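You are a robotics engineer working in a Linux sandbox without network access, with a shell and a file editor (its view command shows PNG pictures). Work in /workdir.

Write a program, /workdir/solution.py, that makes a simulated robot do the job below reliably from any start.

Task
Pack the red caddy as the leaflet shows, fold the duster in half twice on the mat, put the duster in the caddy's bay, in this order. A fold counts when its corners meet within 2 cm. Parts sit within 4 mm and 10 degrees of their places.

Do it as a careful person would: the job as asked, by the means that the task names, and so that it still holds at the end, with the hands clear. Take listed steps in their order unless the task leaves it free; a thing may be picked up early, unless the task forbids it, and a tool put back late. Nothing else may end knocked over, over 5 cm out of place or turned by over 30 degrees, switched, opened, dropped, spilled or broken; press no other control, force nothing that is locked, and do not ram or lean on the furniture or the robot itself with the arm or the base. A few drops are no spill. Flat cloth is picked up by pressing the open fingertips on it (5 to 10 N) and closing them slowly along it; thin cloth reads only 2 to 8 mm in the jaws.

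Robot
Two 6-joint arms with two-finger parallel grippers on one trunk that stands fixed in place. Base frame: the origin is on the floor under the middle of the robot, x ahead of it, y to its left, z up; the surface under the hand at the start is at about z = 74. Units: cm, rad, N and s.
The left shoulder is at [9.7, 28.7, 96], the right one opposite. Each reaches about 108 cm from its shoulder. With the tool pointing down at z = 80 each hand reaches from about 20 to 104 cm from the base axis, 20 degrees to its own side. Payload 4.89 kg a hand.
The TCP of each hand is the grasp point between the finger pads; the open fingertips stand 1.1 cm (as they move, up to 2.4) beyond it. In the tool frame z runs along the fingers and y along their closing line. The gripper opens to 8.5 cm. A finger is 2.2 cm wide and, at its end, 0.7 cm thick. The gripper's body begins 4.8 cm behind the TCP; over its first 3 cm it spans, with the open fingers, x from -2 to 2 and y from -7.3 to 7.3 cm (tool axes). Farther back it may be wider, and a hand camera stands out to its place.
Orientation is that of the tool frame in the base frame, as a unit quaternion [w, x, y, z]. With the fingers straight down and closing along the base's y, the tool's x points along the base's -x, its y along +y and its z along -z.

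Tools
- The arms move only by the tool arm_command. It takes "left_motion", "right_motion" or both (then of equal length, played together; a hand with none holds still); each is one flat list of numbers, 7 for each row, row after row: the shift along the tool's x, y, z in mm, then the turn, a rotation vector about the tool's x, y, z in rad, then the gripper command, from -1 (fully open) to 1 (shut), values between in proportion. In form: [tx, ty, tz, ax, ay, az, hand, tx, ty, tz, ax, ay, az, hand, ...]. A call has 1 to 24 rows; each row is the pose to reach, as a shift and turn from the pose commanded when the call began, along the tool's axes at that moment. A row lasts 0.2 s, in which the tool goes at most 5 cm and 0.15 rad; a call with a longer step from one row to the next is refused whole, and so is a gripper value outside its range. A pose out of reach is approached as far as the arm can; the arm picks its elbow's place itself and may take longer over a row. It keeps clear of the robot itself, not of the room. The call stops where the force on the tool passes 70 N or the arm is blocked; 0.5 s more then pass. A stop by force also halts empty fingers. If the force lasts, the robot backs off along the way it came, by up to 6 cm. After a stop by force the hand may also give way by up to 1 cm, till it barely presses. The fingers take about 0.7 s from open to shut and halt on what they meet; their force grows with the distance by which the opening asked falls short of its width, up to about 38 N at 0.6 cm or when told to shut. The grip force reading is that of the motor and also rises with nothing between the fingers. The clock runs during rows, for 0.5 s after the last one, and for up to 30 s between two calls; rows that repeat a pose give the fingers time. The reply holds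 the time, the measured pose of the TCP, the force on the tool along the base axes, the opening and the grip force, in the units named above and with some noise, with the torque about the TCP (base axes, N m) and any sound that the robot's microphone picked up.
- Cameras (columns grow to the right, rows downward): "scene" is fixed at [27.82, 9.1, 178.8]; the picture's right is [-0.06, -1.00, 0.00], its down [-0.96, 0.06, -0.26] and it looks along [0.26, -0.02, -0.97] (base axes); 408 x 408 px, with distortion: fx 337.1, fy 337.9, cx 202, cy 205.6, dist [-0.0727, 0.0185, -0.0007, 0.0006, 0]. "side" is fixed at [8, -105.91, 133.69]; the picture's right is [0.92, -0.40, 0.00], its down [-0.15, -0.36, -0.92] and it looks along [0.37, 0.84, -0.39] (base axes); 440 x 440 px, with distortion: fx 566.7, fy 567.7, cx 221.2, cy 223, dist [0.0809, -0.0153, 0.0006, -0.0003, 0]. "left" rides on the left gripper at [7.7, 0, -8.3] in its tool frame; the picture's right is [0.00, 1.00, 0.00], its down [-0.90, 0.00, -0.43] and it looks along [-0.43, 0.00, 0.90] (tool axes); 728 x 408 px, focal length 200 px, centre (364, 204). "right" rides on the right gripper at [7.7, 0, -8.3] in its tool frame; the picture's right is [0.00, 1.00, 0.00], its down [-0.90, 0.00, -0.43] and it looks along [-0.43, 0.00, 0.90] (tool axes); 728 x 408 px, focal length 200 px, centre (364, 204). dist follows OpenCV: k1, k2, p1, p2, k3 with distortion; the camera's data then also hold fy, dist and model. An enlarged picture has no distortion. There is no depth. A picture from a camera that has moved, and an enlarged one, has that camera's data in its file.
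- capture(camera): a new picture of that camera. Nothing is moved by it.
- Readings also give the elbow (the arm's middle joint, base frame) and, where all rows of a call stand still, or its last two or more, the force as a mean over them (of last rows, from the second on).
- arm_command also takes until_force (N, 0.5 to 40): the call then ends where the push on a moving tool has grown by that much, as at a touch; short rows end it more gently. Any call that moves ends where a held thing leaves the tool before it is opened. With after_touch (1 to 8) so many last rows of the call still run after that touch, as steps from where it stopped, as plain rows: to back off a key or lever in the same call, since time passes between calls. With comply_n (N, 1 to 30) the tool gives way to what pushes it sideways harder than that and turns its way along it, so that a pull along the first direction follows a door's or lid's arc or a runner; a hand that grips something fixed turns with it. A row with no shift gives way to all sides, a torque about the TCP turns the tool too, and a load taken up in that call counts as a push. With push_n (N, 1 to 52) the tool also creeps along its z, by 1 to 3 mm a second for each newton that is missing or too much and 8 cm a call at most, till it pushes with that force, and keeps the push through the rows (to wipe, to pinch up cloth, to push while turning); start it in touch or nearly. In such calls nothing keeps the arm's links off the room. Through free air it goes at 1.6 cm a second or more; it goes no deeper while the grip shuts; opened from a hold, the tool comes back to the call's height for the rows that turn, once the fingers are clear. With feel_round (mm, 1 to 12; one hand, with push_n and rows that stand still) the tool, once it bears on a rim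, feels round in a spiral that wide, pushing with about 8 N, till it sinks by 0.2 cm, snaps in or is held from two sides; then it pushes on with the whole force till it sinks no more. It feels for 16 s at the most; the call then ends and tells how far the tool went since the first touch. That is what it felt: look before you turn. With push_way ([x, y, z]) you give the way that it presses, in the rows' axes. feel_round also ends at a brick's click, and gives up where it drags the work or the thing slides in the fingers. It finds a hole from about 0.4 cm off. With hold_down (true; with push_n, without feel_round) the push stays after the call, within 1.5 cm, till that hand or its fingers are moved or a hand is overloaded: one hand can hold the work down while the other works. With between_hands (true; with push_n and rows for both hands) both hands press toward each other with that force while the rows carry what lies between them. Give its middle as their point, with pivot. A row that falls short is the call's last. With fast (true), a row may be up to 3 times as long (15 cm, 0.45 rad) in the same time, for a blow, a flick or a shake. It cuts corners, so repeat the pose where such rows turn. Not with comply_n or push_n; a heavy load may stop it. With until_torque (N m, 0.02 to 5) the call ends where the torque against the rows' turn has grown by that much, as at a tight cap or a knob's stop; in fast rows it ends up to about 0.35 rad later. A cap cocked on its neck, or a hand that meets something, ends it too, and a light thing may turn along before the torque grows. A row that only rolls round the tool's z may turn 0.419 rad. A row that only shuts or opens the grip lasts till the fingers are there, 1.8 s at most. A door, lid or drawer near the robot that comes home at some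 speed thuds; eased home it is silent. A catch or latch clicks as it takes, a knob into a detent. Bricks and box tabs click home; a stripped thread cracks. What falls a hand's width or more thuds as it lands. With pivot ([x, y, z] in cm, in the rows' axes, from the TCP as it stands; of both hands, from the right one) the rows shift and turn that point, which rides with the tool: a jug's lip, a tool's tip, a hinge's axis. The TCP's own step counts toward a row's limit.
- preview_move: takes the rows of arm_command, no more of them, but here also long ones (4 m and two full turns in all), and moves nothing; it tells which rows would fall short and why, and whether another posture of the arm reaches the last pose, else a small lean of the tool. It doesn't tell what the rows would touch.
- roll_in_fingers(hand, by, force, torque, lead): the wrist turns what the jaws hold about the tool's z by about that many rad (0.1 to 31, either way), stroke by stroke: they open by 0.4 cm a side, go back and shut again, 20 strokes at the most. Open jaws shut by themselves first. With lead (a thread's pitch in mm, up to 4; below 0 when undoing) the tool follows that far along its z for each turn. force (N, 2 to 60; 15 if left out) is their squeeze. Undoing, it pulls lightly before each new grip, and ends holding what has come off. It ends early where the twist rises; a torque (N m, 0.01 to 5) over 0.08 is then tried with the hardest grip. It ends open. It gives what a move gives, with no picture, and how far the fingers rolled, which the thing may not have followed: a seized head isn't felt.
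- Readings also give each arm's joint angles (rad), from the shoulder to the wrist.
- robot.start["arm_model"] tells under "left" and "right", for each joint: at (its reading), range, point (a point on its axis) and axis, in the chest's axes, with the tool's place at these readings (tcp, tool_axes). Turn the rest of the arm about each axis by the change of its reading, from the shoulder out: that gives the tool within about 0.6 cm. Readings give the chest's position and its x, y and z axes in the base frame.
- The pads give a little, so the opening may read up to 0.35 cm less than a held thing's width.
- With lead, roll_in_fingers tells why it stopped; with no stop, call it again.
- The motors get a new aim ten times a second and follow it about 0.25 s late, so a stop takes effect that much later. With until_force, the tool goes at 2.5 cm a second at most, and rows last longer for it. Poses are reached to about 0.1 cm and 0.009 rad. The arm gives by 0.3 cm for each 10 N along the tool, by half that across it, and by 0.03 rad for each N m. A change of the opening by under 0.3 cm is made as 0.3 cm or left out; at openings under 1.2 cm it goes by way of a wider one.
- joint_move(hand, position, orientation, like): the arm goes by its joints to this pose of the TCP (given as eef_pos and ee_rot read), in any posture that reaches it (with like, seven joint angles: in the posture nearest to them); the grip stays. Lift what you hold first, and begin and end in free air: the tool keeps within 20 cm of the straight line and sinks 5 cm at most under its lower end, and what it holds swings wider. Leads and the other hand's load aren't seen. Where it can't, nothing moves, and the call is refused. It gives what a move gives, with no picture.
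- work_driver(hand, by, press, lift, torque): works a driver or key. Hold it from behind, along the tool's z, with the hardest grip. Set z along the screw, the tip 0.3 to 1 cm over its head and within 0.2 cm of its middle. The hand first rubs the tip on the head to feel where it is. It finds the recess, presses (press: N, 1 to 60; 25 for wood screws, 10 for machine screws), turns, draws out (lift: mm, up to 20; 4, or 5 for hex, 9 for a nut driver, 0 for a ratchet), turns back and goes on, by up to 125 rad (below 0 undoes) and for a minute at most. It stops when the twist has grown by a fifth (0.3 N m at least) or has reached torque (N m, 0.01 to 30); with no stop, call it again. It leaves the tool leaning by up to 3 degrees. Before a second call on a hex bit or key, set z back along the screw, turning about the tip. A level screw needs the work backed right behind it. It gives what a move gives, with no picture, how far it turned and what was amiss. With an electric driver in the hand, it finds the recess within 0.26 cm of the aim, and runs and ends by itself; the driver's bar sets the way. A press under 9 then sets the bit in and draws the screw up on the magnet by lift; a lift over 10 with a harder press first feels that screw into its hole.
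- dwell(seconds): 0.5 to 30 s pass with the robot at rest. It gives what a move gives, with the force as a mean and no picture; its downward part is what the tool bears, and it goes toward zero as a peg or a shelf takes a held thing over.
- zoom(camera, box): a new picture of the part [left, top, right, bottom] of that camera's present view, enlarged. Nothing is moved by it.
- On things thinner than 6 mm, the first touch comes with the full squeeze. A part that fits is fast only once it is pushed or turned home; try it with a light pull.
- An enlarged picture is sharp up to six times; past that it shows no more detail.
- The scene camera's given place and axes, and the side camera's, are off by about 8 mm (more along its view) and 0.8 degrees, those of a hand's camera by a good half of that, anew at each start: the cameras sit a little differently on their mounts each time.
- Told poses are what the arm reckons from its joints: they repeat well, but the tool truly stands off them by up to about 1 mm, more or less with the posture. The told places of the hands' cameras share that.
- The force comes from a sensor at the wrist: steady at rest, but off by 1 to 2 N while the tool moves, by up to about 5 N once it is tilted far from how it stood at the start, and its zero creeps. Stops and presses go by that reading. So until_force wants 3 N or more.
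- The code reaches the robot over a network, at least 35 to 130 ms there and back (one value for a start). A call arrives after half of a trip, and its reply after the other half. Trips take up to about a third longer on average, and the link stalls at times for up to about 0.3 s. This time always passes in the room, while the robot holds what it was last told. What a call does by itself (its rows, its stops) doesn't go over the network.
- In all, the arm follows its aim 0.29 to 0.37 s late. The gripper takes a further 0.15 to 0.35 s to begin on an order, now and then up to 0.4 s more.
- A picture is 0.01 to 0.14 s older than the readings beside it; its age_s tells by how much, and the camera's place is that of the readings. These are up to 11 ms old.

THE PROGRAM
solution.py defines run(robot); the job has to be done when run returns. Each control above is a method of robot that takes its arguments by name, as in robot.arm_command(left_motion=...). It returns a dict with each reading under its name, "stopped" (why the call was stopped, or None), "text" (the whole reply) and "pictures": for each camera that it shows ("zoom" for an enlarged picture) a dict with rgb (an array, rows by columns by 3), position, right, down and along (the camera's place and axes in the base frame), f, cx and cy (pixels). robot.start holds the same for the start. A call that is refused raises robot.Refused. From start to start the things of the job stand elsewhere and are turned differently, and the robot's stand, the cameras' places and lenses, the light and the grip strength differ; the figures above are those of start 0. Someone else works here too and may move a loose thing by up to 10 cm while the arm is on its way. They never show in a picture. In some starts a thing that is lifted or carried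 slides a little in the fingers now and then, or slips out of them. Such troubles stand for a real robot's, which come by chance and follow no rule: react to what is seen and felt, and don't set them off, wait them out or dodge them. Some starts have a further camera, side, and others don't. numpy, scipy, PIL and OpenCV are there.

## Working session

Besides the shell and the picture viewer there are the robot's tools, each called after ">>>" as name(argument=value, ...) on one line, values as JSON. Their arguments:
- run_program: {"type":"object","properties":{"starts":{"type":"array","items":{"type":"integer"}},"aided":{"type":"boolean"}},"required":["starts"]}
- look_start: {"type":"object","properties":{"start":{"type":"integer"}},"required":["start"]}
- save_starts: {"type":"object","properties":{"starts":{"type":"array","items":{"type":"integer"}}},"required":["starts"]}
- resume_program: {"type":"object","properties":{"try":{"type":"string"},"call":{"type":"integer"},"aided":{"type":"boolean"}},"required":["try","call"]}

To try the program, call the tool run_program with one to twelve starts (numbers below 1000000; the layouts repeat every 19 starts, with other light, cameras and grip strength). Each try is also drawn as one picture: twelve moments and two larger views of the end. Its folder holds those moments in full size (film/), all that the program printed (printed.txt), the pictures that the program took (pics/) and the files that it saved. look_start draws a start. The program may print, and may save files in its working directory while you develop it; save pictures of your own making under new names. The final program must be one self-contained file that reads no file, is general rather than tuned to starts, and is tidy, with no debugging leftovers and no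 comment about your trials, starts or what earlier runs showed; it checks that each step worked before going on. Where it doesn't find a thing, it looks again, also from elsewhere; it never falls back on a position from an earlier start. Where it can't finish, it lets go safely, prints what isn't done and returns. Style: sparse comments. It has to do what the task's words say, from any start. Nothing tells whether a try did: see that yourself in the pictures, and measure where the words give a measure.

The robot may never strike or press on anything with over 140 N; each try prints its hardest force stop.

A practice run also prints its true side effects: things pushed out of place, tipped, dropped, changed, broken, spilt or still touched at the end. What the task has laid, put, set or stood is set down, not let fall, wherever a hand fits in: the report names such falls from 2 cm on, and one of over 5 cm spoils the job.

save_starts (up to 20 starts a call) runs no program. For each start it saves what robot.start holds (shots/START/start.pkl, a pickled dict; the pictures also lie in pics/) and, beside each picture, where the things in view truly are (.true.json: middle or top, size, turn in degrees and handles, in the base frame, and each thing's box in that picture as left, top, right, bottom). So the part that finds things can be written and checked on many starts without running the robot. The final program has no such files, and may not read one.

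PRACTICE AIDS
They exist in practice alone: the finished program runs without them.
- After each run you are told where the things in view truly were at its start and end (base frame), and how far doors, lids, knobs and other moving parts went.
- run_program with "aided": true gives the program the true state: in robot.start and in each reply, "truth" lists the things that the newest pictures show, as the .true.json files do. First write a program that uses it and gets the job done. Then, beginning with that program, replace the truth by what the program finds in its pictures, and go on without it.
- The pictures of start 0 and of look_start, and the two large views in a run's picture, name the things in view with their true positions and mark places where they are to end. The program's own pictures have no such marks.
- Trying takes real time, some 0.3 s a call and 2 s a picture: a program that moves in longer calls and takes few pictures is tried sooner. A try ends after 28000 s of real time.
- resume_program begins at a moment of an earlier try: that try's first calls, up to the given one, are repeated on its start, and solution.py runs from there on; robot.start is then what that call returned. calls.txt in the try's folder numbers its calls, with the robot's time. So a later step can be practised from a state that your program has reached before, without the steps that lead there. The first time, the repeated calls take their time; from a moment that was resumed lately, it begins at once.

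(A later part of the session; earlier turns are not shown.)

```bash
cd /workdir; cat runs/029_start13/log.txt; ls src w
```

```text
calibrate [ 76.61  -38.422  -0.   ] [-0.009  0.001  0.001 -0.118 -0.045 -0.355] 0.87
   mat 1.7791005
mat [ 7.56982826e+01 -7.35281167e+00  3.26575015e-04]
      guess bulb carton 0.97 0.97 [86.  -7.4 77.3]
      guess bulb carton 0.61 0.35 [87.9 -7.4 77.3]
      guess bulb carton 0.15 0.12 [93.8  7.2 76.8]
      guess brake fluid bottle 0.57 0.62 [98.5  3.9 77.9]
      guess brake fluid bottle 0.52 0.68 [ 98.9 -19.1  77.9]
      guess brake fluid bottle 0.51 0.87 [86.1  3.6 78.4]
      guess brake fluid bottle 0.49 0.69 [ 98.8 -14.2  77.9]
      guess brake fluid bottle 0.49 0.19 [ 76.2 -17.1  78.4]
      guess chain lube can 0.98 0.96 [ 86.1 -18.4  79.4]
      guess chain lube can 0.67 0.96 [ 86.1 -18.4  79.4]
      guess chain lube can 0.34 0.16 [75.3  4.  79.4]
      guess chain lube can 0.20 0.20 [74.8  2.1 79.4]
      guess chain lube can 0.19 0.20 [ 83.9 -16.7  79.4]
      guess tape roll 1.00 0.97 [75.6  3.6 75.5]
      guess tape roll 0.42 0.32 [ 91.4 -28.9  77.3]
      guess tape roll 0.39 0.30 [ 91.4 -28.8  77.3]
      guess tape roll 0.34 0.22 [ 75.5 -30.6  75.3]
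      guess tape roll 0.31 0.31 [ 60.4 -30.4  75.3]
      guess fuse carton 0.92 0.89 [ 65.6 -18.4  75.6]
      guess fuse carton 0.22 0.17 [ 66.6 -15.9  75.6]
      guess patch tin 1.00 0.74 [75.6 -7.4 75.7]
      guess patch tin 0.31 0.21 [89.6  4.4 75.7]
      guess patch tin 0.23 0.11 [72.9 -7.6 75.7]
      guess box spanner 0.87 0.98 [65.6 -2.4 75.5]
      guess box spanner 0.60 0.58 [ 90.1 -33.   77.4]
      guess box spanner 0.58 0.45 [96.3  1.4 75. ]
      guess box spanner 0.57 0.47 [ 81.7 -28.9  77.4]
      guess box spanner 0.52 0.43 [ 92.6 -29.9  77.3]
      guess spark plug carton 0.69 0.77 [ 75.6 -18.5  75.6]
      guess spark plug carton 0.55 0.26 [92.3 17.6 75.1]
      guess spark plug carton 0.48 0.35 [95.1 17.6 75.1]
      guess spark plug carton 0.33 0.25 [ 73.5 -18.   75.6]
      guess spark plug carton 0.28 0.39 [ 75.6 -17.1  75.6]
      guess bulb carton 0.94 0.88 [86.1 -7.4 77.3]
bulb car hover t 28.7 w 6.43 lean 0.00 [86.14 -7.45 77.3 ] [-0.14 -0.05  0.  ] -90.0 0
bulb car down 0.81 t 32.8 w 6.43 lean 0.00 [86.15 -7.41 77.3 ] [-0.15 -0.09  0.  ] -90.0 0
   grip [-0.    0.11  0.11] tip 0.000 0.72
   route 0 6
   grip [-0.    0.1   1.03] tip 0.000 0.57
   caddy [ 0.03   0.006 -0.   ] 0.88
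bulb car touch 0.80 F [ 1.2 -0.5  0.8] M [0.09 0.13 0.  ] t 47.1 w 3.54 lean 0.00 [ 91.12 -44.59  79.42] [-0.02 -0.01 -0.32] -90.0 2
   grip [-0.    0.02  0.04] tip 0.000 0.65
   caddy [-0.024 -0.015 -0.   ] 0.87
bulb car touch -0.15 F [ 1.1 -0.1  0.9] M [0.05 0.15 0.02] t 52.8 w 3.54 lean 0.00 [ 91.26 -44.61  79.79] [-0.16 -0.09 -1.49] -90.0 2
   caddy [-0.004 -0.007  0.   ] 0.96
bulb car left t 56.2 w 4.35 lean 0.00 [ 91.21 -44.65  78.2 ] [-0.11 -0.05  0.  ] -90.0 0
   seated? bulb carton 0.02 1.00
      guess brake fluid bottle 0.50 0.70 [86.1  3.6 78.4]
brake fl hover t 59.9 w 7.24 lean 0.15 [86.11  3.56 78.4 ] [-0.11 -0.06  0.  ] -90.0 0
      guess brake fluid bottle 0.59 0.92 [86.1  3.6 78.4]
brake fl hover t 62.2 w 7.24 lean 0.15 [86.12  3.58 78.4 ] [-0.12 -0.08  0.  ] -90.0 0
      guess brake fluid bottle 0.51 0.69 [86.1  3.6 78.4]
brake fl hover t 64.5 w 7.24 lean 0.15 [86.1   3.56 78.4 ] [-0.1  -0.06  0.  ] -90.0 0
      guess brake fluid bottle 0.59 0.93 [86.1  3.6 78.4]
brake fl hover t 66.8 w 7.24 lean 0.15 [86.11  3.58 78.4 ] [-0.11 -0.08  0.  ] -90.0 0
      guess brake fluid bottle 0.51 0.67 [86.1  3.6 78.4]
brake fl hover t 69.2 w 7.24 lean 0.15 [86.09  3.57 78.4 ] [-0.09 -0.07  0.  ] -90.0 0
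      guess brake fluid bottle 0.60 0.93 [86.1  3.6 78.4]
brake fl hover t 71.5 w 7.24 lean 0.15 [86.1   3.58 78.4 ] [-0.1  -0.08  0.  ] -90.0 0
brake fl TROUBLE the brake fluid bottle could not be approached t 71.5 w 7.24 lean 0.15 [86.1   3.58 78.4 ] [-0.1  -0.08  0.  ] -90.0 0
      guess brake fluid bottle 0.51 0.77 [86.1  3.6 78.4]
brake fl hover t 73.8 w 7.24 lean 0.15 [86.08  3.6  78.4 ] [-0.08 -0.1   0.  ] -90.0 0
brake fl down 0.85 t 78.7 w 7.24 lean 0.15 [86.09  3.57 78.4 ] [-0.09 -0.07  0.  ] -90.0 0
   grip [-0.    0.09  0.04] tip -0.002 0.90
   route 0 8
   grip [-0.    0.11 -0.03] tip -0.002 0.88
   caddy [ 0.042  0.034 -0.   ] 0.88
brake fl touch 0.97 F [0.8 0.2 1.2] M [0.   0.08 0.01] t 93.5 w 4.49 lean 0.14 [ 91.18 -38.51  81.52] [ 0.02  0.11 -1.22] -93.0 0
   grip [-0.    0.11  0.02] tip -0.002 0.91
   caddy [-0.039 -0.023  0.001] 0.87
brake fl touch 0.96 F [ 1.1 -0.2  0.7] M [0.09 0.11 0.  ] t 98.2 w 4.49 lean 0.15 [ 91.26 -38.44  80.83] [-0.16  0.04 -0.53] -92.0 1
   grip [-0.    0.1  -0.01] tip -0.002 0.89
   caddy [ 0.005  0.003 -0.   ] 0.85
brake fl touch 0.99 F [ 0.6 -0.3  0.7] M [0.04 0.05 0.02] t 102.6 w 4.49 lean 0.14 [ 91.25 -38.44  80.89] [ 0.05  0.04 -0.59] -93.0 0
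   grip [-0.    0.1   0.06] tip 0.001 0.90
   caddy [-0.007  0.001  0.   ] 0.87
brake fl touch 0.92 F [ 1.  -0.1  0.5] M [0.02 0.12 0.02] t 107.0 w 4.49 lean 0.14 [ 91.41 -38.42  80.82] [-0.51  0.02 -0.52] -92.0 0
   grip [-0.    0.09 -0.06] tip -0.001 0.90
   caddy [ 0.027 -0.009 -0.   ] 0.82
brake fl touch 0.96 F [ 0.9 -0.4  0.8] M [0.1  0.08 0.  ] t 111.5 w 4.49 lean 0.15 [ 91.04 -38.39  80.93] [ 0.06  0.09 -0.63] -92.0 0
   grip [-0.    0.13  0.  ] tip -0.002 0.89
   caddy [-0.022  0.042  0.   ] 0.85
brake fl touch -0.04 F [0.9 0.1 1.3] M [-0.02  0.12  0.  ] t 117.2 w 4.49 lean 0.15 [ 91.23 -38.28  80.87] [-0.13 -0.22 -1.57] -92.0 0
   caddy [ 0.025 -0.032 -0.   ] 0.91
brake fl left t 120.8 w 5.27 lean 0.15 [ 91.24 -38.43  79.3 ] [-0.14 -0.07 -0.  ] -92.0 0
   seated? brake fluid bottle 0.06 1.00
      guess chain lube can 0.99 0.96 [ 86.1 -18.4  79.4]
chain lu hover t 123.7 w 6.29 lean 0.00 [ 86.14 -18.43  79.4 ] [-0.14 -0.07  0.  ] -90.0 0
chain lu down 0.96 t 129.2 w 6.29 lean 0.00 [ 86.1  -18.42  79.4 ] [-0.1  -0.08  0.  ] -90.0 0
   grip [ 0.   -0.03 -0.07] tip -0.006 0.68
   route 0 0
   grip [ 0.   -0.   -0.01] tip -0.007 0.64
   caddy [-0.023  0.011  0.001] 0.83
chain lu touch 0.06 F [1.1 0.3 0. ] M [-0.02  0.14  0.  ] t 139.8 w 3.54 lean 0.01 [ 91.29 -32.21  82.51] [-0.09  0.01 -2.21] -76.0 1
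   caddy [ 0.005 -0.003 -0.   ] 0.91
chain lu left t 142.7 w 4.39 lean 0.01 [ 91.23 -32.22  80.3 ] [-0.03 -0.08 -0.  ] -76.0 0
   seated? chain lube can 0.11 0.92
      guess tape roll 1.00 0.99 [75.6  3.6 75.4]
tape rol hover t 146.5 w 7.0 lean 0.00 [75.57  3.56 75.45] [-0.07 -0.06 -0.05] -90.0 0
tape rol down 0.99 t 150.4 w 7.0 lean 0.00 [75.55  3.56 75.45] [-0.05 -0.06 -0.05] -90.0 0
   grip [-0.    0.06  0.01] tip 0.000 0.83
   route 0 0
   grip [-0.   -0.   -0.02] tip 0.000 0.80
   caddy [-0.01  -0.013 -0.   ] 0.71
tape rol touch 0.20 F [ 0.9  0.1 -0.1] M [0.   0.11 0.01] t 165.6 w 4.22 lean 0.01 [ 85.17 -44.61  78.61] [ 0.03  0.01 -2.11] -61.0 0
   caddy [0.012 0.022 0.   ] 0.82
tape rol left t 168.5 w 5.13 lean 0.01 [ 85.22 -44.61  76.35] [-0.02  0.01 -0.05] -61.0 0
   seated? tape roll 0.08 0.98
      guess fuse carton 0.69 0.49 [ 66.5 -18.4  75.6]
fuse car hover t 172.0 w 5.41 lean 0.00 [ 66.49 -18.42  75.6 ] [-0.99 -0.08  0.  ] -90.0 0
fuse car down 0.49 t 175.6 w 5.41 lean 0.00 [ 66.21 -18.43  75.6 ] [-0.71 -0.07  0.  ] -90.0 0
   grip [ 0.   -0.    0.75] tip 0.000 0.44
   route 0 0
   grip [ 0.   -0.05  0.59] tip 0.000 0.45
   caddy [-0.002  0.004  0.   ] 0.78
fuse car touch -0.15 F [0.6 0.2 0.2] M [0.   0.07 0.01] t 187.8 w 2.58 lean 0.01 [ 85.21 -38.64  78.09] [-0.71  0.04 -0.39] -90.0 0
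   caddy [ 0.01  -0.023  0.   ] 0.87
fuse car left t 191.4 w 3.4 lean 0.01 [ 85.23 -38.63  76.5 ] [-0.43  0.03  0.5 ] -90.0 16
   seated? fuse carton 0.20 0.67
      guess patch tin 1.00 0.96 [75.6 -7.4 75.7]
patch ti hover t 195.0 w 7.79 lean 0.00 [75.6  -7.43 75.7 ] [-0.1  -0.07  0.  ] -90.0 0
patch ti down 0.96 t 199.0 w 7.79 lean 0.00 [75.58 -7.44 75.7 ] [-0.08 -0.06  0.  ] -90.0 0
   grip [-0.09  0.05  0.13] tip 0.000 0.96
   route 0 0
   grip [-0.08  0.06  0.01] tip 0.000 0.94
   caddy [-0.019  0.018  0.   ] 0.74
patch ti touch -0.15 F [ 0.8 -0.1  0.2] M [0.04 0.1  0.01] t 211.5 w 5.0 lean 0.01 [ 85.24 -32.31  78.83] [-0.04  0.01 -2.23] -89.0 0
   caddy [ 0.007 -0.003 -0.   ] 0.85
patch ti left t 214.4 w 5.88 lean 0.01 [ 85.22 -32.31  76.6 ] [-0.02  0.01 -0.  ] -89.0 0
   seated? patch tin 0.13 0.92
      guess box spanner 0.89 1.00 [65.6 -2.4 75.5]
box span hover t 218.6 w 5.27 lean 0.00 [65.63 -2.41 75.5 ] [-0.13 -0.09 -0.  ] -90.0 0
box span down 1.00 t 222.1 w 5.27 lean 0.00 [65.62 -2.4  75.5 ] [-0.12 -0.1  -0.  ] -90.0 0
   grip [-0.   -0.1   0.04] tip 0.002 1.00
   route 0 0
   grip [ 0.   -0.15 -0.01] tip 0.002 0.97
   caddy [ 0.001  0.002 -0.001] 0.50
box span touch 0.22 F [-0.1 -0.5  1.5] M [0.1  0.12 0.  ] t 236.1 w 1.97 lean 0.00 [ 79.59 -43.19  78.6 ] [ 0.11 -0.11 -2.  ] -90.0 0
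   caddy [-0.013 -0.009  0.   ] 0.66
box span left t 239.0 w 2.79 lean 0.00 [ 79.6  -43.22  76.4 ] [ 0.1  -0.08  0.  ] -90.0 3
   seated? box spanner 0.13 1.00
      guess spark plug carton 1.00 1.00 [ 75.6 -18.4  75.6]
spark pl hover t 242.1 w 4.96 lean 0.00 [ 75.59 -18.4   75.6 ] [-0.09 -0.1   0.  ] -90.0 0
spark pl down 1.00 t 245.6 w 4.96 lean 0.00 [ 75.6  -18.37  75.6 ] [-0.1  -0.13  0.  ] -90.0 0
   grip [-0.   -0.11  0.05] tip 0.003 0.93
   route 0 0
   grip [-0.   -0.13  0.01] tip 0.001 0.95
   caddy [-0.02   0.05   0.001] 0.43
spark pl touch -0.15 F [ 1.  -0.1  0.5] M [0.01 0.15 0.  ] t 256.3 w 2.21 lean 0.00 [ 79.56 -33.77  78.68] [ 0.04 -0.03 -2.18] -90.0 0
   caddy [ 0.037  0.082 -0.002] 0.66
spark pl left t 259.2 w 2.99 lean 0.00 [ 79.64 -33.59  76.5 ] [-0.04 -0.21  0.  ] -90.0 0
   seated? spark plug carton 0.17 0.60
   caddy [ 0.017 -0.13   0.001] 0.81
   seated? bulb carton 0.03 0.86
   seated? brake fluid bottle 0.06 0.92
   seated? chain lube can 0.11 0.90
   seated? tape roll 0.08 1.00
   seated? fuse carton 0.14 0.81
   seated? patch tin 0.17 0.83
   seated? box spanner 0.12 1.00
   seated? spark plug carton 0.11 0.78
src:
cloth.py
edges.py
exp1.py
exp10.py
exp11.py
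exp12.py
exp13.py
exp14.py
exp2.py
exp3.py
exp4.py
exp5.py
exp6.py
exp7.py
exp8.py
exp9.py
explib.py
explib2.py
explib3.py
explib4.py
explib5.py
job.py
mat.py
motion.py
pack.py
pack0.py
things.py
things_old.py
view.py

w:
a.png
b.png
ba.py
build.sh
common.py
ed.py
exp.sh
fixes.pkl
flat.py
last.py
lib.py
m1.png
m2.png
mix.py
mont.py
rec.py
sheet.py
t1.py
t10.py
t11.py
t12.py
t2.py
t3.py
t4.py
t5.py
t6.py
t7.py
t8.py
t9.py
tile.py
top.log
trouble.py
```

```bash
cd /workdir; cat src/pack.py
```

```text
@lru_cache
def hand_points(width):
    """Points on the fingers, the gripper's body, the camera and the wrist, in the tool's frame."""
    half, tip, body = width / 2, tip_length(width), 4.5 + width / 3
    layers = [(z, 1.1, half + 0.1, half + 0.75) for z in (tip, tip - 1.2, -1.0)]
    layers += [(-2.4, 1.6, half, half + 1.8), (-3.6, 2, half, half + 2.8), (-4.8, 2, 0, body), (-7.8, 3.8, 0, body)]
    points = [(x, side * y, z) for z, thick, inner, outer in layers for side in (-1, 1) for x in (-thick, 0, thick)
              for y in np.linspace(inner, outer, int(outer - inner) + 2)]
    points += [(x, y, z) for x, z in ((4.5, -10), (5.6, -7.2), (7.7, -7.4), (9.9, -8.6)) for y in (-2.4, -0.8, 0.8, 2.4)]
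    return np.array(points + [at(4.6 * heading(a), z) for a in np.arange(0, 6.2, 0.4) for z in (-10, -16, -22)])


def room_left(points, obstacles):
    return min(float(np.maximum(outside(local(pose, points), size), points[..., 2] - top).min())
               for pose, size, top in obstacles)


def tilt(rot):
    return float(np.arccos(min(abs(rot[2, 2]), 1)))


class Grip:
    """How a part sits in the hand: its middle and its axes in the tool's frame."""

    def __init__(self, part, pos, rot, width):
        self.part, self.width = part, width
        self.offset, self.axes = rot.T @ (part.pos - pos), rot.T @ part.rot

    def tool_for(self, pos, rot):
        tool = rot @ self.axes.T
        return pos - tool @ self.offset, tool

    def part_for(self, pos, rot):
        return pos + rot @ self.offset, rot @ self.axes


class Packer:
    TRAVEL = TABLE + 16

    def __init__(self, job):
        self.job, self.arm, self.camera = job, job.rig.right, job.hand_camera
        self.packed = []
        self.grip = None

    def go(self, *legs, **options):
        stopped = self.arm.follow(*legs, **options)
        if stopped:
            raise Failed(f'a move was stopped ({stopped})')

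    def travel(self, pos, rot, width=None):
        """Goes to a pose over the top of everything on the table."""
        arm, height = self.arm, max(self.TRAVEL, pos[2])
        self.go(dict(pos=arm.within_reach(at(arm.pos, max(arm.pos[2], self.TRAVEL)), arm.rot, 0.3)),
                dict(pos=arm.within_reach(at(pos, height), rot, 0.3), rot=rot, width=width), dict(pos=pos), dict(count=1))

    def look_from_above(self, xy, height, yaw=None, width=None):
        yaw = self.job.caddy[2] if yaw is None else yaw
        pose = self.arm.leaning(at(xy, TABLE + height), tool_down(yaw), most=0.3)
        self.travel(self.arm.within_reach(pose['pos'], pose['rot']), pose['rot'], width)

    def level(self, point):
        caddy = local(self.job.caddy, point)
        if outside(caddy, CADDY_SIZE) < 0:
            return TABLE + (FOAM_TOP if caddy[0] > 0.4 else BAY_FLOOR)
        return TABLE + (MAT_TOP if outside(local(self.job.mat, point), MAT_SIZE) < 0 else 0)

    def obstacles(self, but, caddy=True):
        mat, box = self.job.mat, self.job.caddy
        found = [(np.r_[place(mat, [34.5 + height / 3, -5]), mat[2]], (30, 48), TABLE + height + 6) for height in range(0, 26, 6)]
        if caddy:
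            walls = [((x, 0), (0.4, 20)) for x in (-17.8, 0.6, 17.8)] + [((0, y), (36, 0.4)) for y in (-9.8, 9.8)]
            found += [(np.r_[place(box, xy), box[2]], size, TABLE + RIM_TOP) for xy, size in walls]
        for part in PARTS:
            if part is not but and part.pos is not None:
                yaw = bearing(part.rot[:, np.abs(part.rot[2, :2]).argmin()])
                size = (np.abs(turn(-UP * yaw) @ part.rot) @ part.extent)[:2]
                found.append((np.r_[part.pos[:2], yaw], part.size if part.round and tilt(part.rot) < 0.2 else size,
                              part.pos[2] + part.half_height(part.rot)))
        return found

    def seat(self, part):
        return place(self.job.caddy, at(part.pocket, TABLE + POCKET_FLOOR + part.height / 2))

    def calibrate(self):
        """Looks at the empty pockets from several sides, which gives the caddy's place and trues the hand camera."""
        job, pictures = self.job, []
        for xy, yaw in (((3, 6), 0.0), ((8, -4), 1.3), ((9, 3), -1.3), ((2, -7), 0.0)):
            self.look_from_above(place(job.caddy, xy), 16, job.caddy[2] + yaw, FULL_OPEN)
            pictures.append(self.camera.close_up(self.foam(1.5)).picture)
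        caddy, fix, share = calibrate_on_pockets(pictures, job.caddy)
        log('calibrate', caddy.round(3), fix.round(3), round(share, 2))  #DBG
        if share > 0.45:
            job.caddy, self.camera.fix = caddy, fix
        return share > 0.45

    def foam(self, margin=0.5):
        return place(self.job.caddy, block(FOAM_PLACE, np.array(FOAM_SIZE) / 2 + margin, TABLE + 2, TABLE + 3))

    def track_caddy(self, view):
        model = caddy_model([part for part in PARTS if part not in self.packed])
        for radius in (0.6, 2.0):
            pos, rot, share = fit(model, view, *lifted(self.job.caddy), radii=(radius, radius / 2, 0.25, 0.1))
            log(f'   caddy {(flattened(pos, rot) - self.job.caddy).round(3)} {share:.2f}')  #DBG
            if share > 0.3:
                self.job.caddy = flattened(pos, rot)
                for part in self.packed:
                    part.pos = self.seat(part)
                return True
        return False

    def search(self, part, view, near, reach):
        for fallen in (False, True):
            pose = find_part(part, view, near, reach, self.level, fallen)
            if pose:
                part.pos, part.rot = pose
                return True
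        return False

    def survey(self, parts):
        """Looks for parts all over the mat and around it, from one place after another."""
        mat, missing = self.job.mat, list(parts)
        for xy in ((2, 0), (4, -26), (4, 18), (-12, -10), (8, -8)):
            self.look_from_above(place(mat, xy), 23, mat[2], 0.0)
            view = self.camera.close_up(place(mat, block(xy, (23, 25), TABLE, TABLE)))
            missing = [part for part in missing if not self.search(part, view, place(mat, xy), 26)]
            if not missing:
                return
        raise Failed(f'the {missing[0].name} was not found')

    def see(self, part, reach):
        return self.camera.close_up(part.pos + block((0, 0), [reach + max(part.extent) / 2] * 2, -part.height / 2, part.height / 2))

    def grips(self, part):
        """Ways to take the part as it lies, with their tool poses."""
        upright = tilt(part.rot) < 0.8
        if part.round and upright:
            ways = [(heading(self.job.caddy[2] + a), part.size[0]) for a in np.arange(12) * np.pi / 6]
        elif part.round:
            ways = [(side * np.cross(UP, part.rot[:, 2]), part.size[0]) for side in (1, -1)]
        else:
            ways = [(side * part.rot[:, k], part.size[k]) for k in (0, 1) for side in (1, -1)
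                    if part.size[k] < 6 and abs(part.rot[2, k]) < 0.7]
        contact = part.pos + part.rot[:, 2] * (part.grip_height + 1 - part.height / 2) * (part.height > 3)
        lowest = max(part.pos[2] - part.half_height(part.rot) + (part.grip_height if upright else 0.3), self.level(part.pos) + 0.15)
        for (closing, width), lean in product(ways, np.arange(-6, 7) * 0.15):
            rot = tool_down(bearing(closing) - np.pi / 2, lean)
            tip = contact + rot[:, 2]
            tip[2] = max(tip[2], lowest + 1.1 * abs(rot[2, 0]))
            yield tip - rot[:, 2] * tip_length(width), rot, width

    def plan(self, part, goal, yaws):
        """The plainest grip that reaches and has room both here and at the goal: its pose, width, opening and end yaw."""
        arm, options = self.arm, []
        for pos, rot, width in self.grips(part):
            grip = Grip(part, pos, rot, width)
            for yaw in yaws:
                end = grip.tool_for(goal, turn(UP * yaw))
                if min(arm.slack(p + UP * up, r) for p, r in ((pos, rot), end) for up in (0, 5)) > 1.2 and -end[1][2, 2] > 0.6:
                    rolls = np.abs([arm.roll(pos, rot), arm.roll(*end)])
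                    spin = norm(rotvec(end[1] @ rot.T)) + abs(wrap(bearing(end[1][:, 1]) - self.job.caddy[2], np.pi / 2))
                    if rolls.max() < 2.7:
                        options.append((2 * (tilt(rot) + tilt(end[1])) + 0.2 * rolls.sum() + 0.6 * spin, pos, rot, width, yaw, end))
        here, there = self.obstacles(part), self.obstacles(part, caddy=False)
        for margin, extra in ((0.8, 2.8), (0.4, 1.4), (-0.3, 1.0)):
            for _, pos, rot, width, yaw, end in sorted(options, key=lambda option: option[0]):
                start = pos + hand_points(width + extra) @ rot.T
                finish = end[0] + hand_points(width + 0.8) @ end[1].T
                if (room_left(start, here) > margin and room_left(finish, there) > min(margin, 0.5)
                        and start[:, 2].min() > self.level(pos) - 0.6 and finish[:, 2].min() > self.level(goal) - 0.6):
                    return pos, rot, width, width + extra, yaw
        return None

    def goal_for(self, part):
        """Where the part goes next: its pocket, or first a free place on the mat if it doesn't stand square."""
        caddy, mat = self.job.caddy, self.job.mat
        if tilt(part.rot) < 0.06 and self.level(part.pos) < TABLE + 1:
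            turns = np.arange(0, 6.2, np.pi / 6 if part.round else part.period)
            plan = self.plan(part, self.seat(part), (bearing(part.rot[:, 0]) if part.round else caddy[2]) + turns)
            if plan:
                return None, plan
        spots = [place(mat, [x, y, TABLE + MAT_TOP + part.height / 2]) for x in range(-11, 8, 3) for y in range(-12, 13, 3)]
        others = self.obstacles(part)
        for spot in sorted(spots, key=lambda spot: 0.1 * norm(spot - part.pos) - min(9, room_left(at(spot, TABLE), others)))[:6]:
            plan = self.plan(part, spot, mat[2] + np.arange(12) * np.pi / 6)
            if plan:
                return spot, plan
        raise Failed(f'no way to take the {part.name}')

    def approach(self, part):
        """Brings the open fingers round the part, following it if it has been moved."""
        arm = self.arm
        for _ in range(6):
            spot, (pos, rot, width, opening, yaw) = self.goal_for(part)
            rise = part.pos[2] + part.half_height(part.rot) + 2.5 + 1.1 * abs(rot[2, 0]) - (pos + rot[:, 2] * 2.4)[2]
            self.travel(arm.within_reach(pos + rise * UP, rot, 0.3), rot, opening)
            expected = part.pos
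            if not (self.search(part, self.see(part, 3), part.pos, 3) or self.search(part, self.camera.whole(), part.pos, 14)):
                self.survey([part])
            self.job.note('hover', part)  #DBG
            spot, (pos, aligned, width, opening, yaw) = self.goal_for(part)
            if norm(part.pos - expected) > 1.5 or norm(rotvec(aligned @ rot.T)) > 0.3:
                continue
            arm.move(arm.within_reach(pos + rise * UP, aligned, 0.3), aligned, opening, hold=1)
            if arm.move(pos, step=1.0, until_force=5):
                continue
            expected = part.pos
            spread = ASKEW if tilt(part.rot) > 0.01 and self.level(part.pos) > TABLE + 1 else FLAT
            part.pos, part.rot, share = fit(part.model, self.see(part, 2), part.pos, part.rot, spread)
            self.job.note(f'down {share:.2f}', part)  #DBG
            if share > 0.45 and norm(part.pos - expected) < 0.5:
                return spot, width, yaw
            arm.move(pos + rise * UP, step=2)
        raise Failed(f'the {part.name} could not be approached')

    def take(self, part, width):
        self.arm.move(width=0)
        pos, rot = self.arm.measured()
        part.pos = part.pos - rot[:, 1] * ((part.pos - pos) @ rot[:, 1])
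        if not part.round:
            part.rot = turn(UP * wrap(bearing(rot[:, 1]) - bearing(part.rot[:, np.abs(rot[:, 1] @ part.rot).argmax()]), np.pi)) @ part.rot
        self.grip = Grip(part, pos, rot, self.arm.opening)
        if abs(self.arm.opening - width) > 0.55:
            raise Failed(f'the {part.name} was not gripped squarely')

    def check_grip(self):
        """Measures how far the part has slid or tipped in the fingers."""
        grip, arm, part = self.grip, self.arm, self.grip.part
        tool = arm.measured()
        part.pos, part.rot = grip.part_for(*tool)
        if abs(arm.opening - grip.width) > 0.33:
            raise Failed(f'the {part.name} slipped')
        view, level = self.see(part, 1), tool_down(bearing(tool[1][:, 1]) - np.pi / 2)
        spread = np.array([0.004, 0.02, 1, 1e-4, 0.05 if max(part.extent) > 7 else 1e-4, 1e-4])
        fits = [fit(part.model, view, part.pos - UP * drop, part.rot, spread, level) for drop in (0, 0.7, 1.4)]
        pos, rot, share = max(fits, key=lambda found: found[2])
        log(f'   grip {(level.T @ (pos - part.pos)).round(2)} tip {rotvec(rot @ part.rot.T) @ level[:, 1]:.3f} {share:.2f}')  #DBG
        if share < 0.4:
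            raise Failed(f'the {part.name} has turned in the fingers')
        slid, tipped = pos[2] - part.pos[2], rotvec(rot @ part.rot.T) @ level[:, 1]
        part.pos = part.pos + UP * slid
        if abs(tipped) > 0.04:
            part.rot = rot
        grip.offset, grip.axes = tool[1].T @ (part.pos - tool[0]), tool[1].T @ part.rot

    def carry(self, goal, yaw):
        """Takes the held part to just over the goal by the lowest way that has room."""
        grip, arm, part = self.grip, self.arm, self.grip.part
        end, rot = grip.tool_for(goal, turn(UP * yaw))
        body = grip.offset + block((0, 0), part.extent / 2, -part.height / 2, part.height / 2) @ grip.axes.T
        cloud = np.vstack([hand_points(round(grip.width, 1)), np.linspace(body, np.roll(body, 2, 0), 5).reshape(-1, 3)])
        low = max(TABLE + RIM_TOP + 1 - (body @ r.T)[:, 2].min() for r in (arm.rot, rot))
        obstacles, back = self.obstacles(part), -heading(self.job.mat[2])
        for rise, detour in product((0, 1.5, 3, 6, 9, 13), (0, 2, 4, 6, 8)):
            first, last = at(arm.pos, max(low + rise, arm.pos[2])), at(end, low + rise)
            legs = [dict(pos=first, step=1.5), dict(pos=first + detour * back, step=2.2),
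                    dict(pos=last + detour * back, rot=rot, step=2.2), dict(pos=last, step=2.2), dict(count=1)]
            way = arm.path(*legs)[len(arm.line(**legs[0])) - 1:]
            if room_left(np.array([p + cloud @ r.T for p, r, _ in way]), obstacles) > 0.45:
                break
        log(f'   route {rise} {detour}')  #DBG
        self.go(*legs)

    def insert(self, yaw):
        """Lowers the held part into its pocket, trying again a little aside while it meets the foam."""
        arm, part = self.arm, self.grip.part
        yaw -= self.job.caddy[2]
        for aside in [(0, 0), (0, 0)] + [size * heading(a)[:2] for size in (0.16, 0.32) for a in np.array([0, 4, 2, 6, 1, 5, 3, 7]) * np.pi / 4]:
            self.check_grip()
            if not self.track_caddy(self.camera.close_up(self.foam())):
                raise Failed('the caddy is not where it was')
            pos, rot = self.grip.tool_for(self.seat(part) + at(aside, 0), turn(UP * (self.job.caddy[2] + yaw)))
            self.go(dict(pos=at(pos, max(arm.pos[2], pos[2] + 1.4)), rot=rot, step=1.0), dict(pos=pos + 1.4 * UP, step=1.0), dict(count=1))
            arm.move(pos - 0.15 * UP, step=0.17, until_force=3.5)
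            self.job.note(f'touch {arm.pos[2] - pos[2]:.2f} F {arm.read("contact_force")} M {arm.read("torque")}', part)  #DBG
            if arm.pos[2] - pos[2] < 0.55:
                return
            self.go(dict(pos=pos + 1.6 * UP, step=0.8), dict(count=1))
        raise Failed(f'the {part.name} does not go into its pocket')

    def let_go(self):
        arm, grip = self.arm, self.grip
        part, self.grip = grip.part, None
        part.pos, part.rot = grip.part_for(*arm.measured())
        arm.move(width=grip.width + 0.8)
        rise = max(6, part.pos[2] + part.half_height(part.rot) + 4.5 - arm.pos[2])
        arm.follow(dict(pos=arm.within_reach(arm.pos + rise * UP, arm.rot, 0.3), step=2.5), dict(count=1))

    def set_down(self):
        """Lowers whatever is in the hand until it rests on something, and lets go."""
        arm = self.arm
        if arm.opening > 0.3:
            depth = (arm.pos + hand_points(round(arm.opening, 1)) @ arm.rot.T)[:, 2].min() - TABLE
            arm.move(arm.pos - depth * UP, step=0.4, until_force=3.5)
        self.let_go()

    def is_seated(self, part, view):
        seat, rot = self.seat(part), turn(UP * self.job.caddy[2])
        model = part.model[part.model[:, 2] + part.height / 2 > FOAM_TOP - POCKET_FLOOR]
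        pos, found, share = fit(model, view, seat, rot, radii=(0.4, 0.2, 0.1))
        log(f'   seated? {part.name} {norm(pos - seat):.2f} {share:.2f}')  #DBG
        return share > 0.55 and norm(pos - seat) < 0.3

    def pack(self, part):
        for _ in range(8):
            try:
                spot, width, yaw = self.approach(part)
                self.take(part, width)
                self.go(dict(pos=self.arm.pos + 1.5 * UP, step=1.0), dict(count=1))
                self.check_grip()
                self.carry(self.seat(part) if spot is None else spot, yaw)
                if spot is not None:
                    self.set_down()
                    continue
                self.insert(yaw)
                self.let_go()
                self.packed.append(part)
                view = self.camera.close_up(self.foam())
                self.track_caddy(view)
                self.job.note('left', part)  #DBG
                if self.is_seated(part, view):
                    return
                self.packed.remove(part)
            except Failed as trouble:
                print(f'Trying again: {trouble}.')
                self.job.note(f'TROUBLE {trouble}', part)  #DBG
                if self.grip:
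                    self.set_down()
        raise Failed(f'the {part.name} is not in its pocket')

    def pack_all(self):
        self.survey(PARTS)
        for _ in range(3):
            for part in PARTS:
                if part not in self.packed:
                    self.pack(part)
            self.look_from_above(place(self.job.caddy, (10, 0)), 20, width=FULL_OPEN)
            view = self.camera.close_up(self.foam(2))
            self.track_caddy(view)
            self.packed = [part for part in PARTS if self.is_seated(part, view)]
            if len(self.packed) == len(PARTS):
                return
        raise Failed('not all parts sit in their pockets')
```

```bash
cd /workdir; cat src/motion.py src/job.py
```

```text
from functools import cached_property, lru_cache
from itertools import product

import numpy as np
import cv2
from scipy.ndimage import gaussian_filter1d, maximum_filter1d
from scipy.optimize import least_squares
from scipy.spatial.transform import Rotation
from scipy.stats import theilslopes

UP = np.array([0.0, 0.0, 1.0])
FULL_OPEN = 8.5
ARM_LENGTH, WRIST_OFFSET, WRIST_LINK, WRIST_TO_TCP = 81.7, 13.4, 10.0, 24.2


def log(*words):  #DBG
    with open('log.txt', 'a') as file:  #DBG
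        print(*words, file=file)  #DBG
  #DBG
  #DBG
class Failed(Exception):
    pass


def unit(v):
    v = np.asarray(v, float)
    return v / max(np.linalg.norm(v), 1e-9)


def norm(v):
    return float(np.linalg.norm(v))


def at(xy, z):
    return np.array([xy[0], xy[1], z], float)


def heading(angle):
    return np.array([np.cos(angle), np.sin(angle), 0.0])


def bearing(v):
    return float(np.arctan2(v[1], v[0]))


def wrap(angle, period=2 * np.pi):
    return (angle + period / 2) % period - period / 2


def turn(rotvec):
    return Rotation.from_rotvec(rotvec).as_matrix()


def rotvec(matrix):
    return Rotation.from_matrix(matrix).as_rotvec()


def tool_down(yaw, lean=0.0):
    """Tool axes with the fingers down; lean > 0 swings them away from the camera's side."""
    return turn(UP * yaw) @ turn([0, -lean, 0]) @ np.diag([-1.0, 1.0, -1.0])


def tip_length(opening):
    """How far the fingertips stand beyond the TCP."""
    return np.sqrt(5.715 ** 2 - (opening / 2 - 0.5) ** 2) - 3.28


class Arm:
    def __init__(self, rig, name):
        self.rig, self.name = rig, name
        self.width = FULL_OPEN
        self.side = 1 if name == 'left' else -1
        joints = np.array(rig.reply['arm_model'][name]['point'], float)
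        self.shoulder = joints[0] + rig.reply['chest position']
        self.sync()

    def read(self, key):
        return np.array(self.rig.reply[f'{self.name}_{key}'], float)

    def measured(self):
        w, x, y, z = self.read('ee_rot')
        return self.read('eef_pos'), Rotation.from_quat([x, y, z, w]).as_matrix()

    def sync(self):
        self.pos, self.rot = self.measured()

    @property
    def opening(self):
        return float(self.read('opening'))

    def radial(self, pos):
        """Bearing of the arm's plane when the wrist is over pos."""
        out = (pos - self.shoulder)[:2]
        return bearing(out) + self.side * np.arcsin(min(1, WRIST_OFFSET / norm(out)))

    def slack(self, pos, rot):
        """Reach to spare at this tool pose."""
        wrist = pos - WRIST_TO_TCP * rot[:, 2]
        across = heading(self.radial(wrist) + np.pi / 2)
        span = wrist - WRIST_LINK * unit(np.cross(rot[:, 2], across)) - self.shoulder
        return ARM_LENGTH - norm(span - across * (span @ across))

    def within_reach(self, pos, rot, spare=2.0):
        pos = np.array(pos, float)
        for _ in range(80):
            if self.slack(pos, rot) >= spare:
                break
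            pos -= at(unit((pos - self.shoulder)[:2]), 0)
        return pos

    def roll(self, pos, rot):
        """Turn of the wrist's last joint from its middle."""
        wrist = pos - WRIST_TO_TCP * rot[:, 2]
        link = unit(np.cross(rot[:, 2], heading(self.radial(wrist) + np.pi / 2)))
        return float(np.arctan2(link @ rot[:, 1], -link @ rot[:, 0]))

    def leaning(self, tip, rot, spare=2.0, most=1.2):
        """The pose that holds the shut fingertips at `tip`, leaned outward as far as the reach asks."""
        axis = heading(self.radial(tip) - np.pi / 2)
        for lean in np.arange(0, most, 0.04):
            leaned = turn(axis * lean) @ rot
            pos = tip - leaned[:, 2] * tip_length(0)
            if self.slack(pos, leaned) >= spare:
                break
        return dict(pos=pos, rot=leaned)

    def hull(self, pos, rot):
        """Balls (x, y, z, radius) that cover the hand, its camera, the wrist and the forearm."""
        x, y, z = rot.T
        wrist = pos - WRIST_TO_TCP * z
        across = heading(self.radial(wrist) + np.pi / 2)
        knee = wrist - WRIST_LINK * unit(np.cross(z, across))
        cuff = knee + self.side * WRIST_OFFSET * across
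        span = cuff - self.shoulder
        rise = np.sqrt(max(41 ** 2 - span @ span / 4, 0))
        elbow = self.shoulder + span * 0.52 + rise * unit(np.cross(span, across))
        rods = [(pos + 1.5 * z, pos - 4 * z, 2.0), (pos - 7 * z - 3.5 * y, pos - 7 * z + 3.5 * y, 2.7),
                (pos - 9 * z, wrist - 2 * z, 4.4), (pos + 7.7 * x - 9.5 * z, pos + 4 * x - 13 * z, 2.7),
                (wrist, knee, 4.5), (knee, cuff, 5.5), (cuff, elbow, 5.5)]
        return np.array([[*(a + (b - a) * t), radius] for a, b, radius in rods
                         for t in np.linspace(0, 1, int(norm(b - a) / radius) + 2)])

    def rows(self, poses):
        out = []
        for pos, rot, width in poses:
            out += [*(10 * self.rot.T @ (pos - self.pos)), *rotvec(self.rot.T @ rot),
                    np.clip(1 - 2 * width / FULL_OPEN, -1, 1)]
        return [round(float(v), 5) for v in out]

    def line(self, pos=None, rot=None, width=None, step=4.5, count=None, start=None):
        p0, r0, w0 = start or (self.pos, self.rot, self.width)
        p1 = p0 if pos is None else np.asarray(pos, float)
        r1 = r0 if rot is None else rot
        w1 = w0 if width is None else width
        roll = 0.0
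        if norm(rotvec(r0.T @ r1)) > 1.5:
            roll = self.roll(p1, r1) - self.roll(p0, r0)
        swing = rotvec(r0.T @ r1 @ turn(-UP * roll))
        count = max(count or 1, int(np.ceil(max(norm(p1 - p0) / step, (norm(swing) + abs(roll)) / 0.145))))
        return [(p0 + (p1 - p0) * t, r0 @ turn(swing * t) @ turn(UP * roll * t), w0 + (w1 - w0) * t)
                for t in np.arange(1, count + 1) / count]

    def play(self, poses, **options):
        return self.rig.play({self: poses}, **options)

    def path(self, *legs):
        poses = []
        for leg in legs:
            poses += self.line(**leg, start=poses[-1] if poses else None)
        return poses

    def follow(self, *legs, **options):
        return self.play(self.path(*legs), **options)

    def move(self, pos=None, rot=None, width=None, step=4.5, count=None, hold=0, **options):
        poses = self.line(pos, rot, width, step, count)
        return self.play(poses + poses[-1:] * hold, **options)


class Rig:
    def __init__(self, robot):
        self.robot = robot
        self.reply = robot.start
        self.left, self.right = Arm(self, 'left'), Arm(self, 'right')

    def clearance(self, left, right):
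        a, b = self.left.hull(*left[:2]), self.right.hull(*right[:2])
        return float((np.linalg.norm(a[:, None, :3] - b[:, :3], axis=2) - a[:, None, 3] - b[:, 3]).min())

    def in_step(self, legs):
        """Poses for several arms that pass each of their legs at the same time."""
        plans = {arm: [] for arm in legs}
        for stage in zip(*legs.values()):
            starts = [poses[-1] if poses else None for poses in plans.values()]
            count = max(len(arm.line(**leg, start=start)) for arm, leg, start in zip(legs, stage, starts))
            for arm, leg, start in zip(legs, stage, starts):
                plans[arm] += arm.line(**{**leg, 'count': count}, start=start)
        return plans

    def together(self, legs, **options):
        return self.play(self.in_step(legs), **options)

    def play(self, plans, **options):
        length = max(map(len, plans.values()))
        plans = {arm: poses + poses[-1:] * (length - len(poses)) for arm, poses in plans.items()}
        for first in range(0, length, 24):
            chunk = {arm: poses[first:first + 24] for arm, poses in plans.items()}
            motions = {f'{arm.name}_motion': arm.rows(poses) for arm, poses in chunk.items()}
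            self.reply = self.robot.arm_command(**motions, **options)
            stopped = self.reply['stopped']
            for arm, poses in chunk.items():
                arm.pos, arm.rot, arm.width = poses[-1]
                if norm(arm.read('eef_pos') - arm.pos) > 0.8 and norm(arm.read('contact_force')) < 10:
                    stopped = stopped or 'short of its aim'
            if stopped or 'push_n' in options:
                for arm in chunk:
                    arm.sync()
            if stopped:
                return stopped
        return None


class Job:
    def __init__(self, robot):
        self.rig = Rig(robot)
        self.scene, self.hand_camera = Camera(self.rig, 'scene'), Camera(self.rig, 'right', self.rig.right)
        self.caddy = self.mat = None
        self.packer = Packer(self)

    def stand_aside(self, arm):
        arm.follow(dict(pos=at(arm.pos, max(arm.pos[2], 104))), dict(pos=[36, arm.side * 60, 106], rot=tool_down(0)))

    def sightings(self):
        """Pictures of the table, the cheapest first."""
        yield self.hand_camera.whole()
        yield self.scene.whole()
        self.stand_aside(self.rig.right)
        yield self.scene.whole()
        for spot in ((55, -30), (75, -30), (60, 0)):
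            self.rig.right.move([*spot, 108], tool_down(0), hold=1)
            yield self.hand_camera.whole()

    def find_caddy(self):
        for view in self.sightings():
            self.caddy = spot_caddy(view)
            if self.caddy is None:
                continue
            self.packer.look_from_above(place(self.caddy, (0, 0)), 28, width=FULL_OPEN)
            closer = spot_caddy(self.hand_camera.whole())
            self.caddy = self.caddy if closer is None else closer
            if self.packer.calibrate():
                return
        raise Failed('the caddy was not found')

    def find_mat(self):
        for aside in (28, 0, -28):
            self.packer.look_from_above(place(self.caddy, (0, aside)), 32, width=0.0)
            self.mat = spot_mat(self.hand_camera.whole(), self.caddy)
            if self.mat is not None:
                return
        raise Failed('the mat was not found')

    def truth(self):  #DBG
        return {t['name']: t for t in self.rig.reply.get('truth', [])}  #DBG

    def note(self, tag, part):  #DBG
        t = self.truth().get(part.name)  #DBG
        log(part.name[:8], tag, 't', self.rig.reply['clock'], 'w', self.rig.right.opening, f'lean {tilt(self.rig.right.rot):.2f}', part.pos.round(2), *([(t['centre'] - part.pos).round(2), t['yaw'], t['tilt']] if t else []))  #DBG


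def run(robot):
    job = Job(robot)
    try:
        job.stand_aside(job.rig.left)
        job.find_caddy()
        job.find_mat()
        log('mat', job.mat)  #DBG
        job.packer.pack_all()
    except Failed as trouble:
        print(f'Not done: {trouble}.')
```

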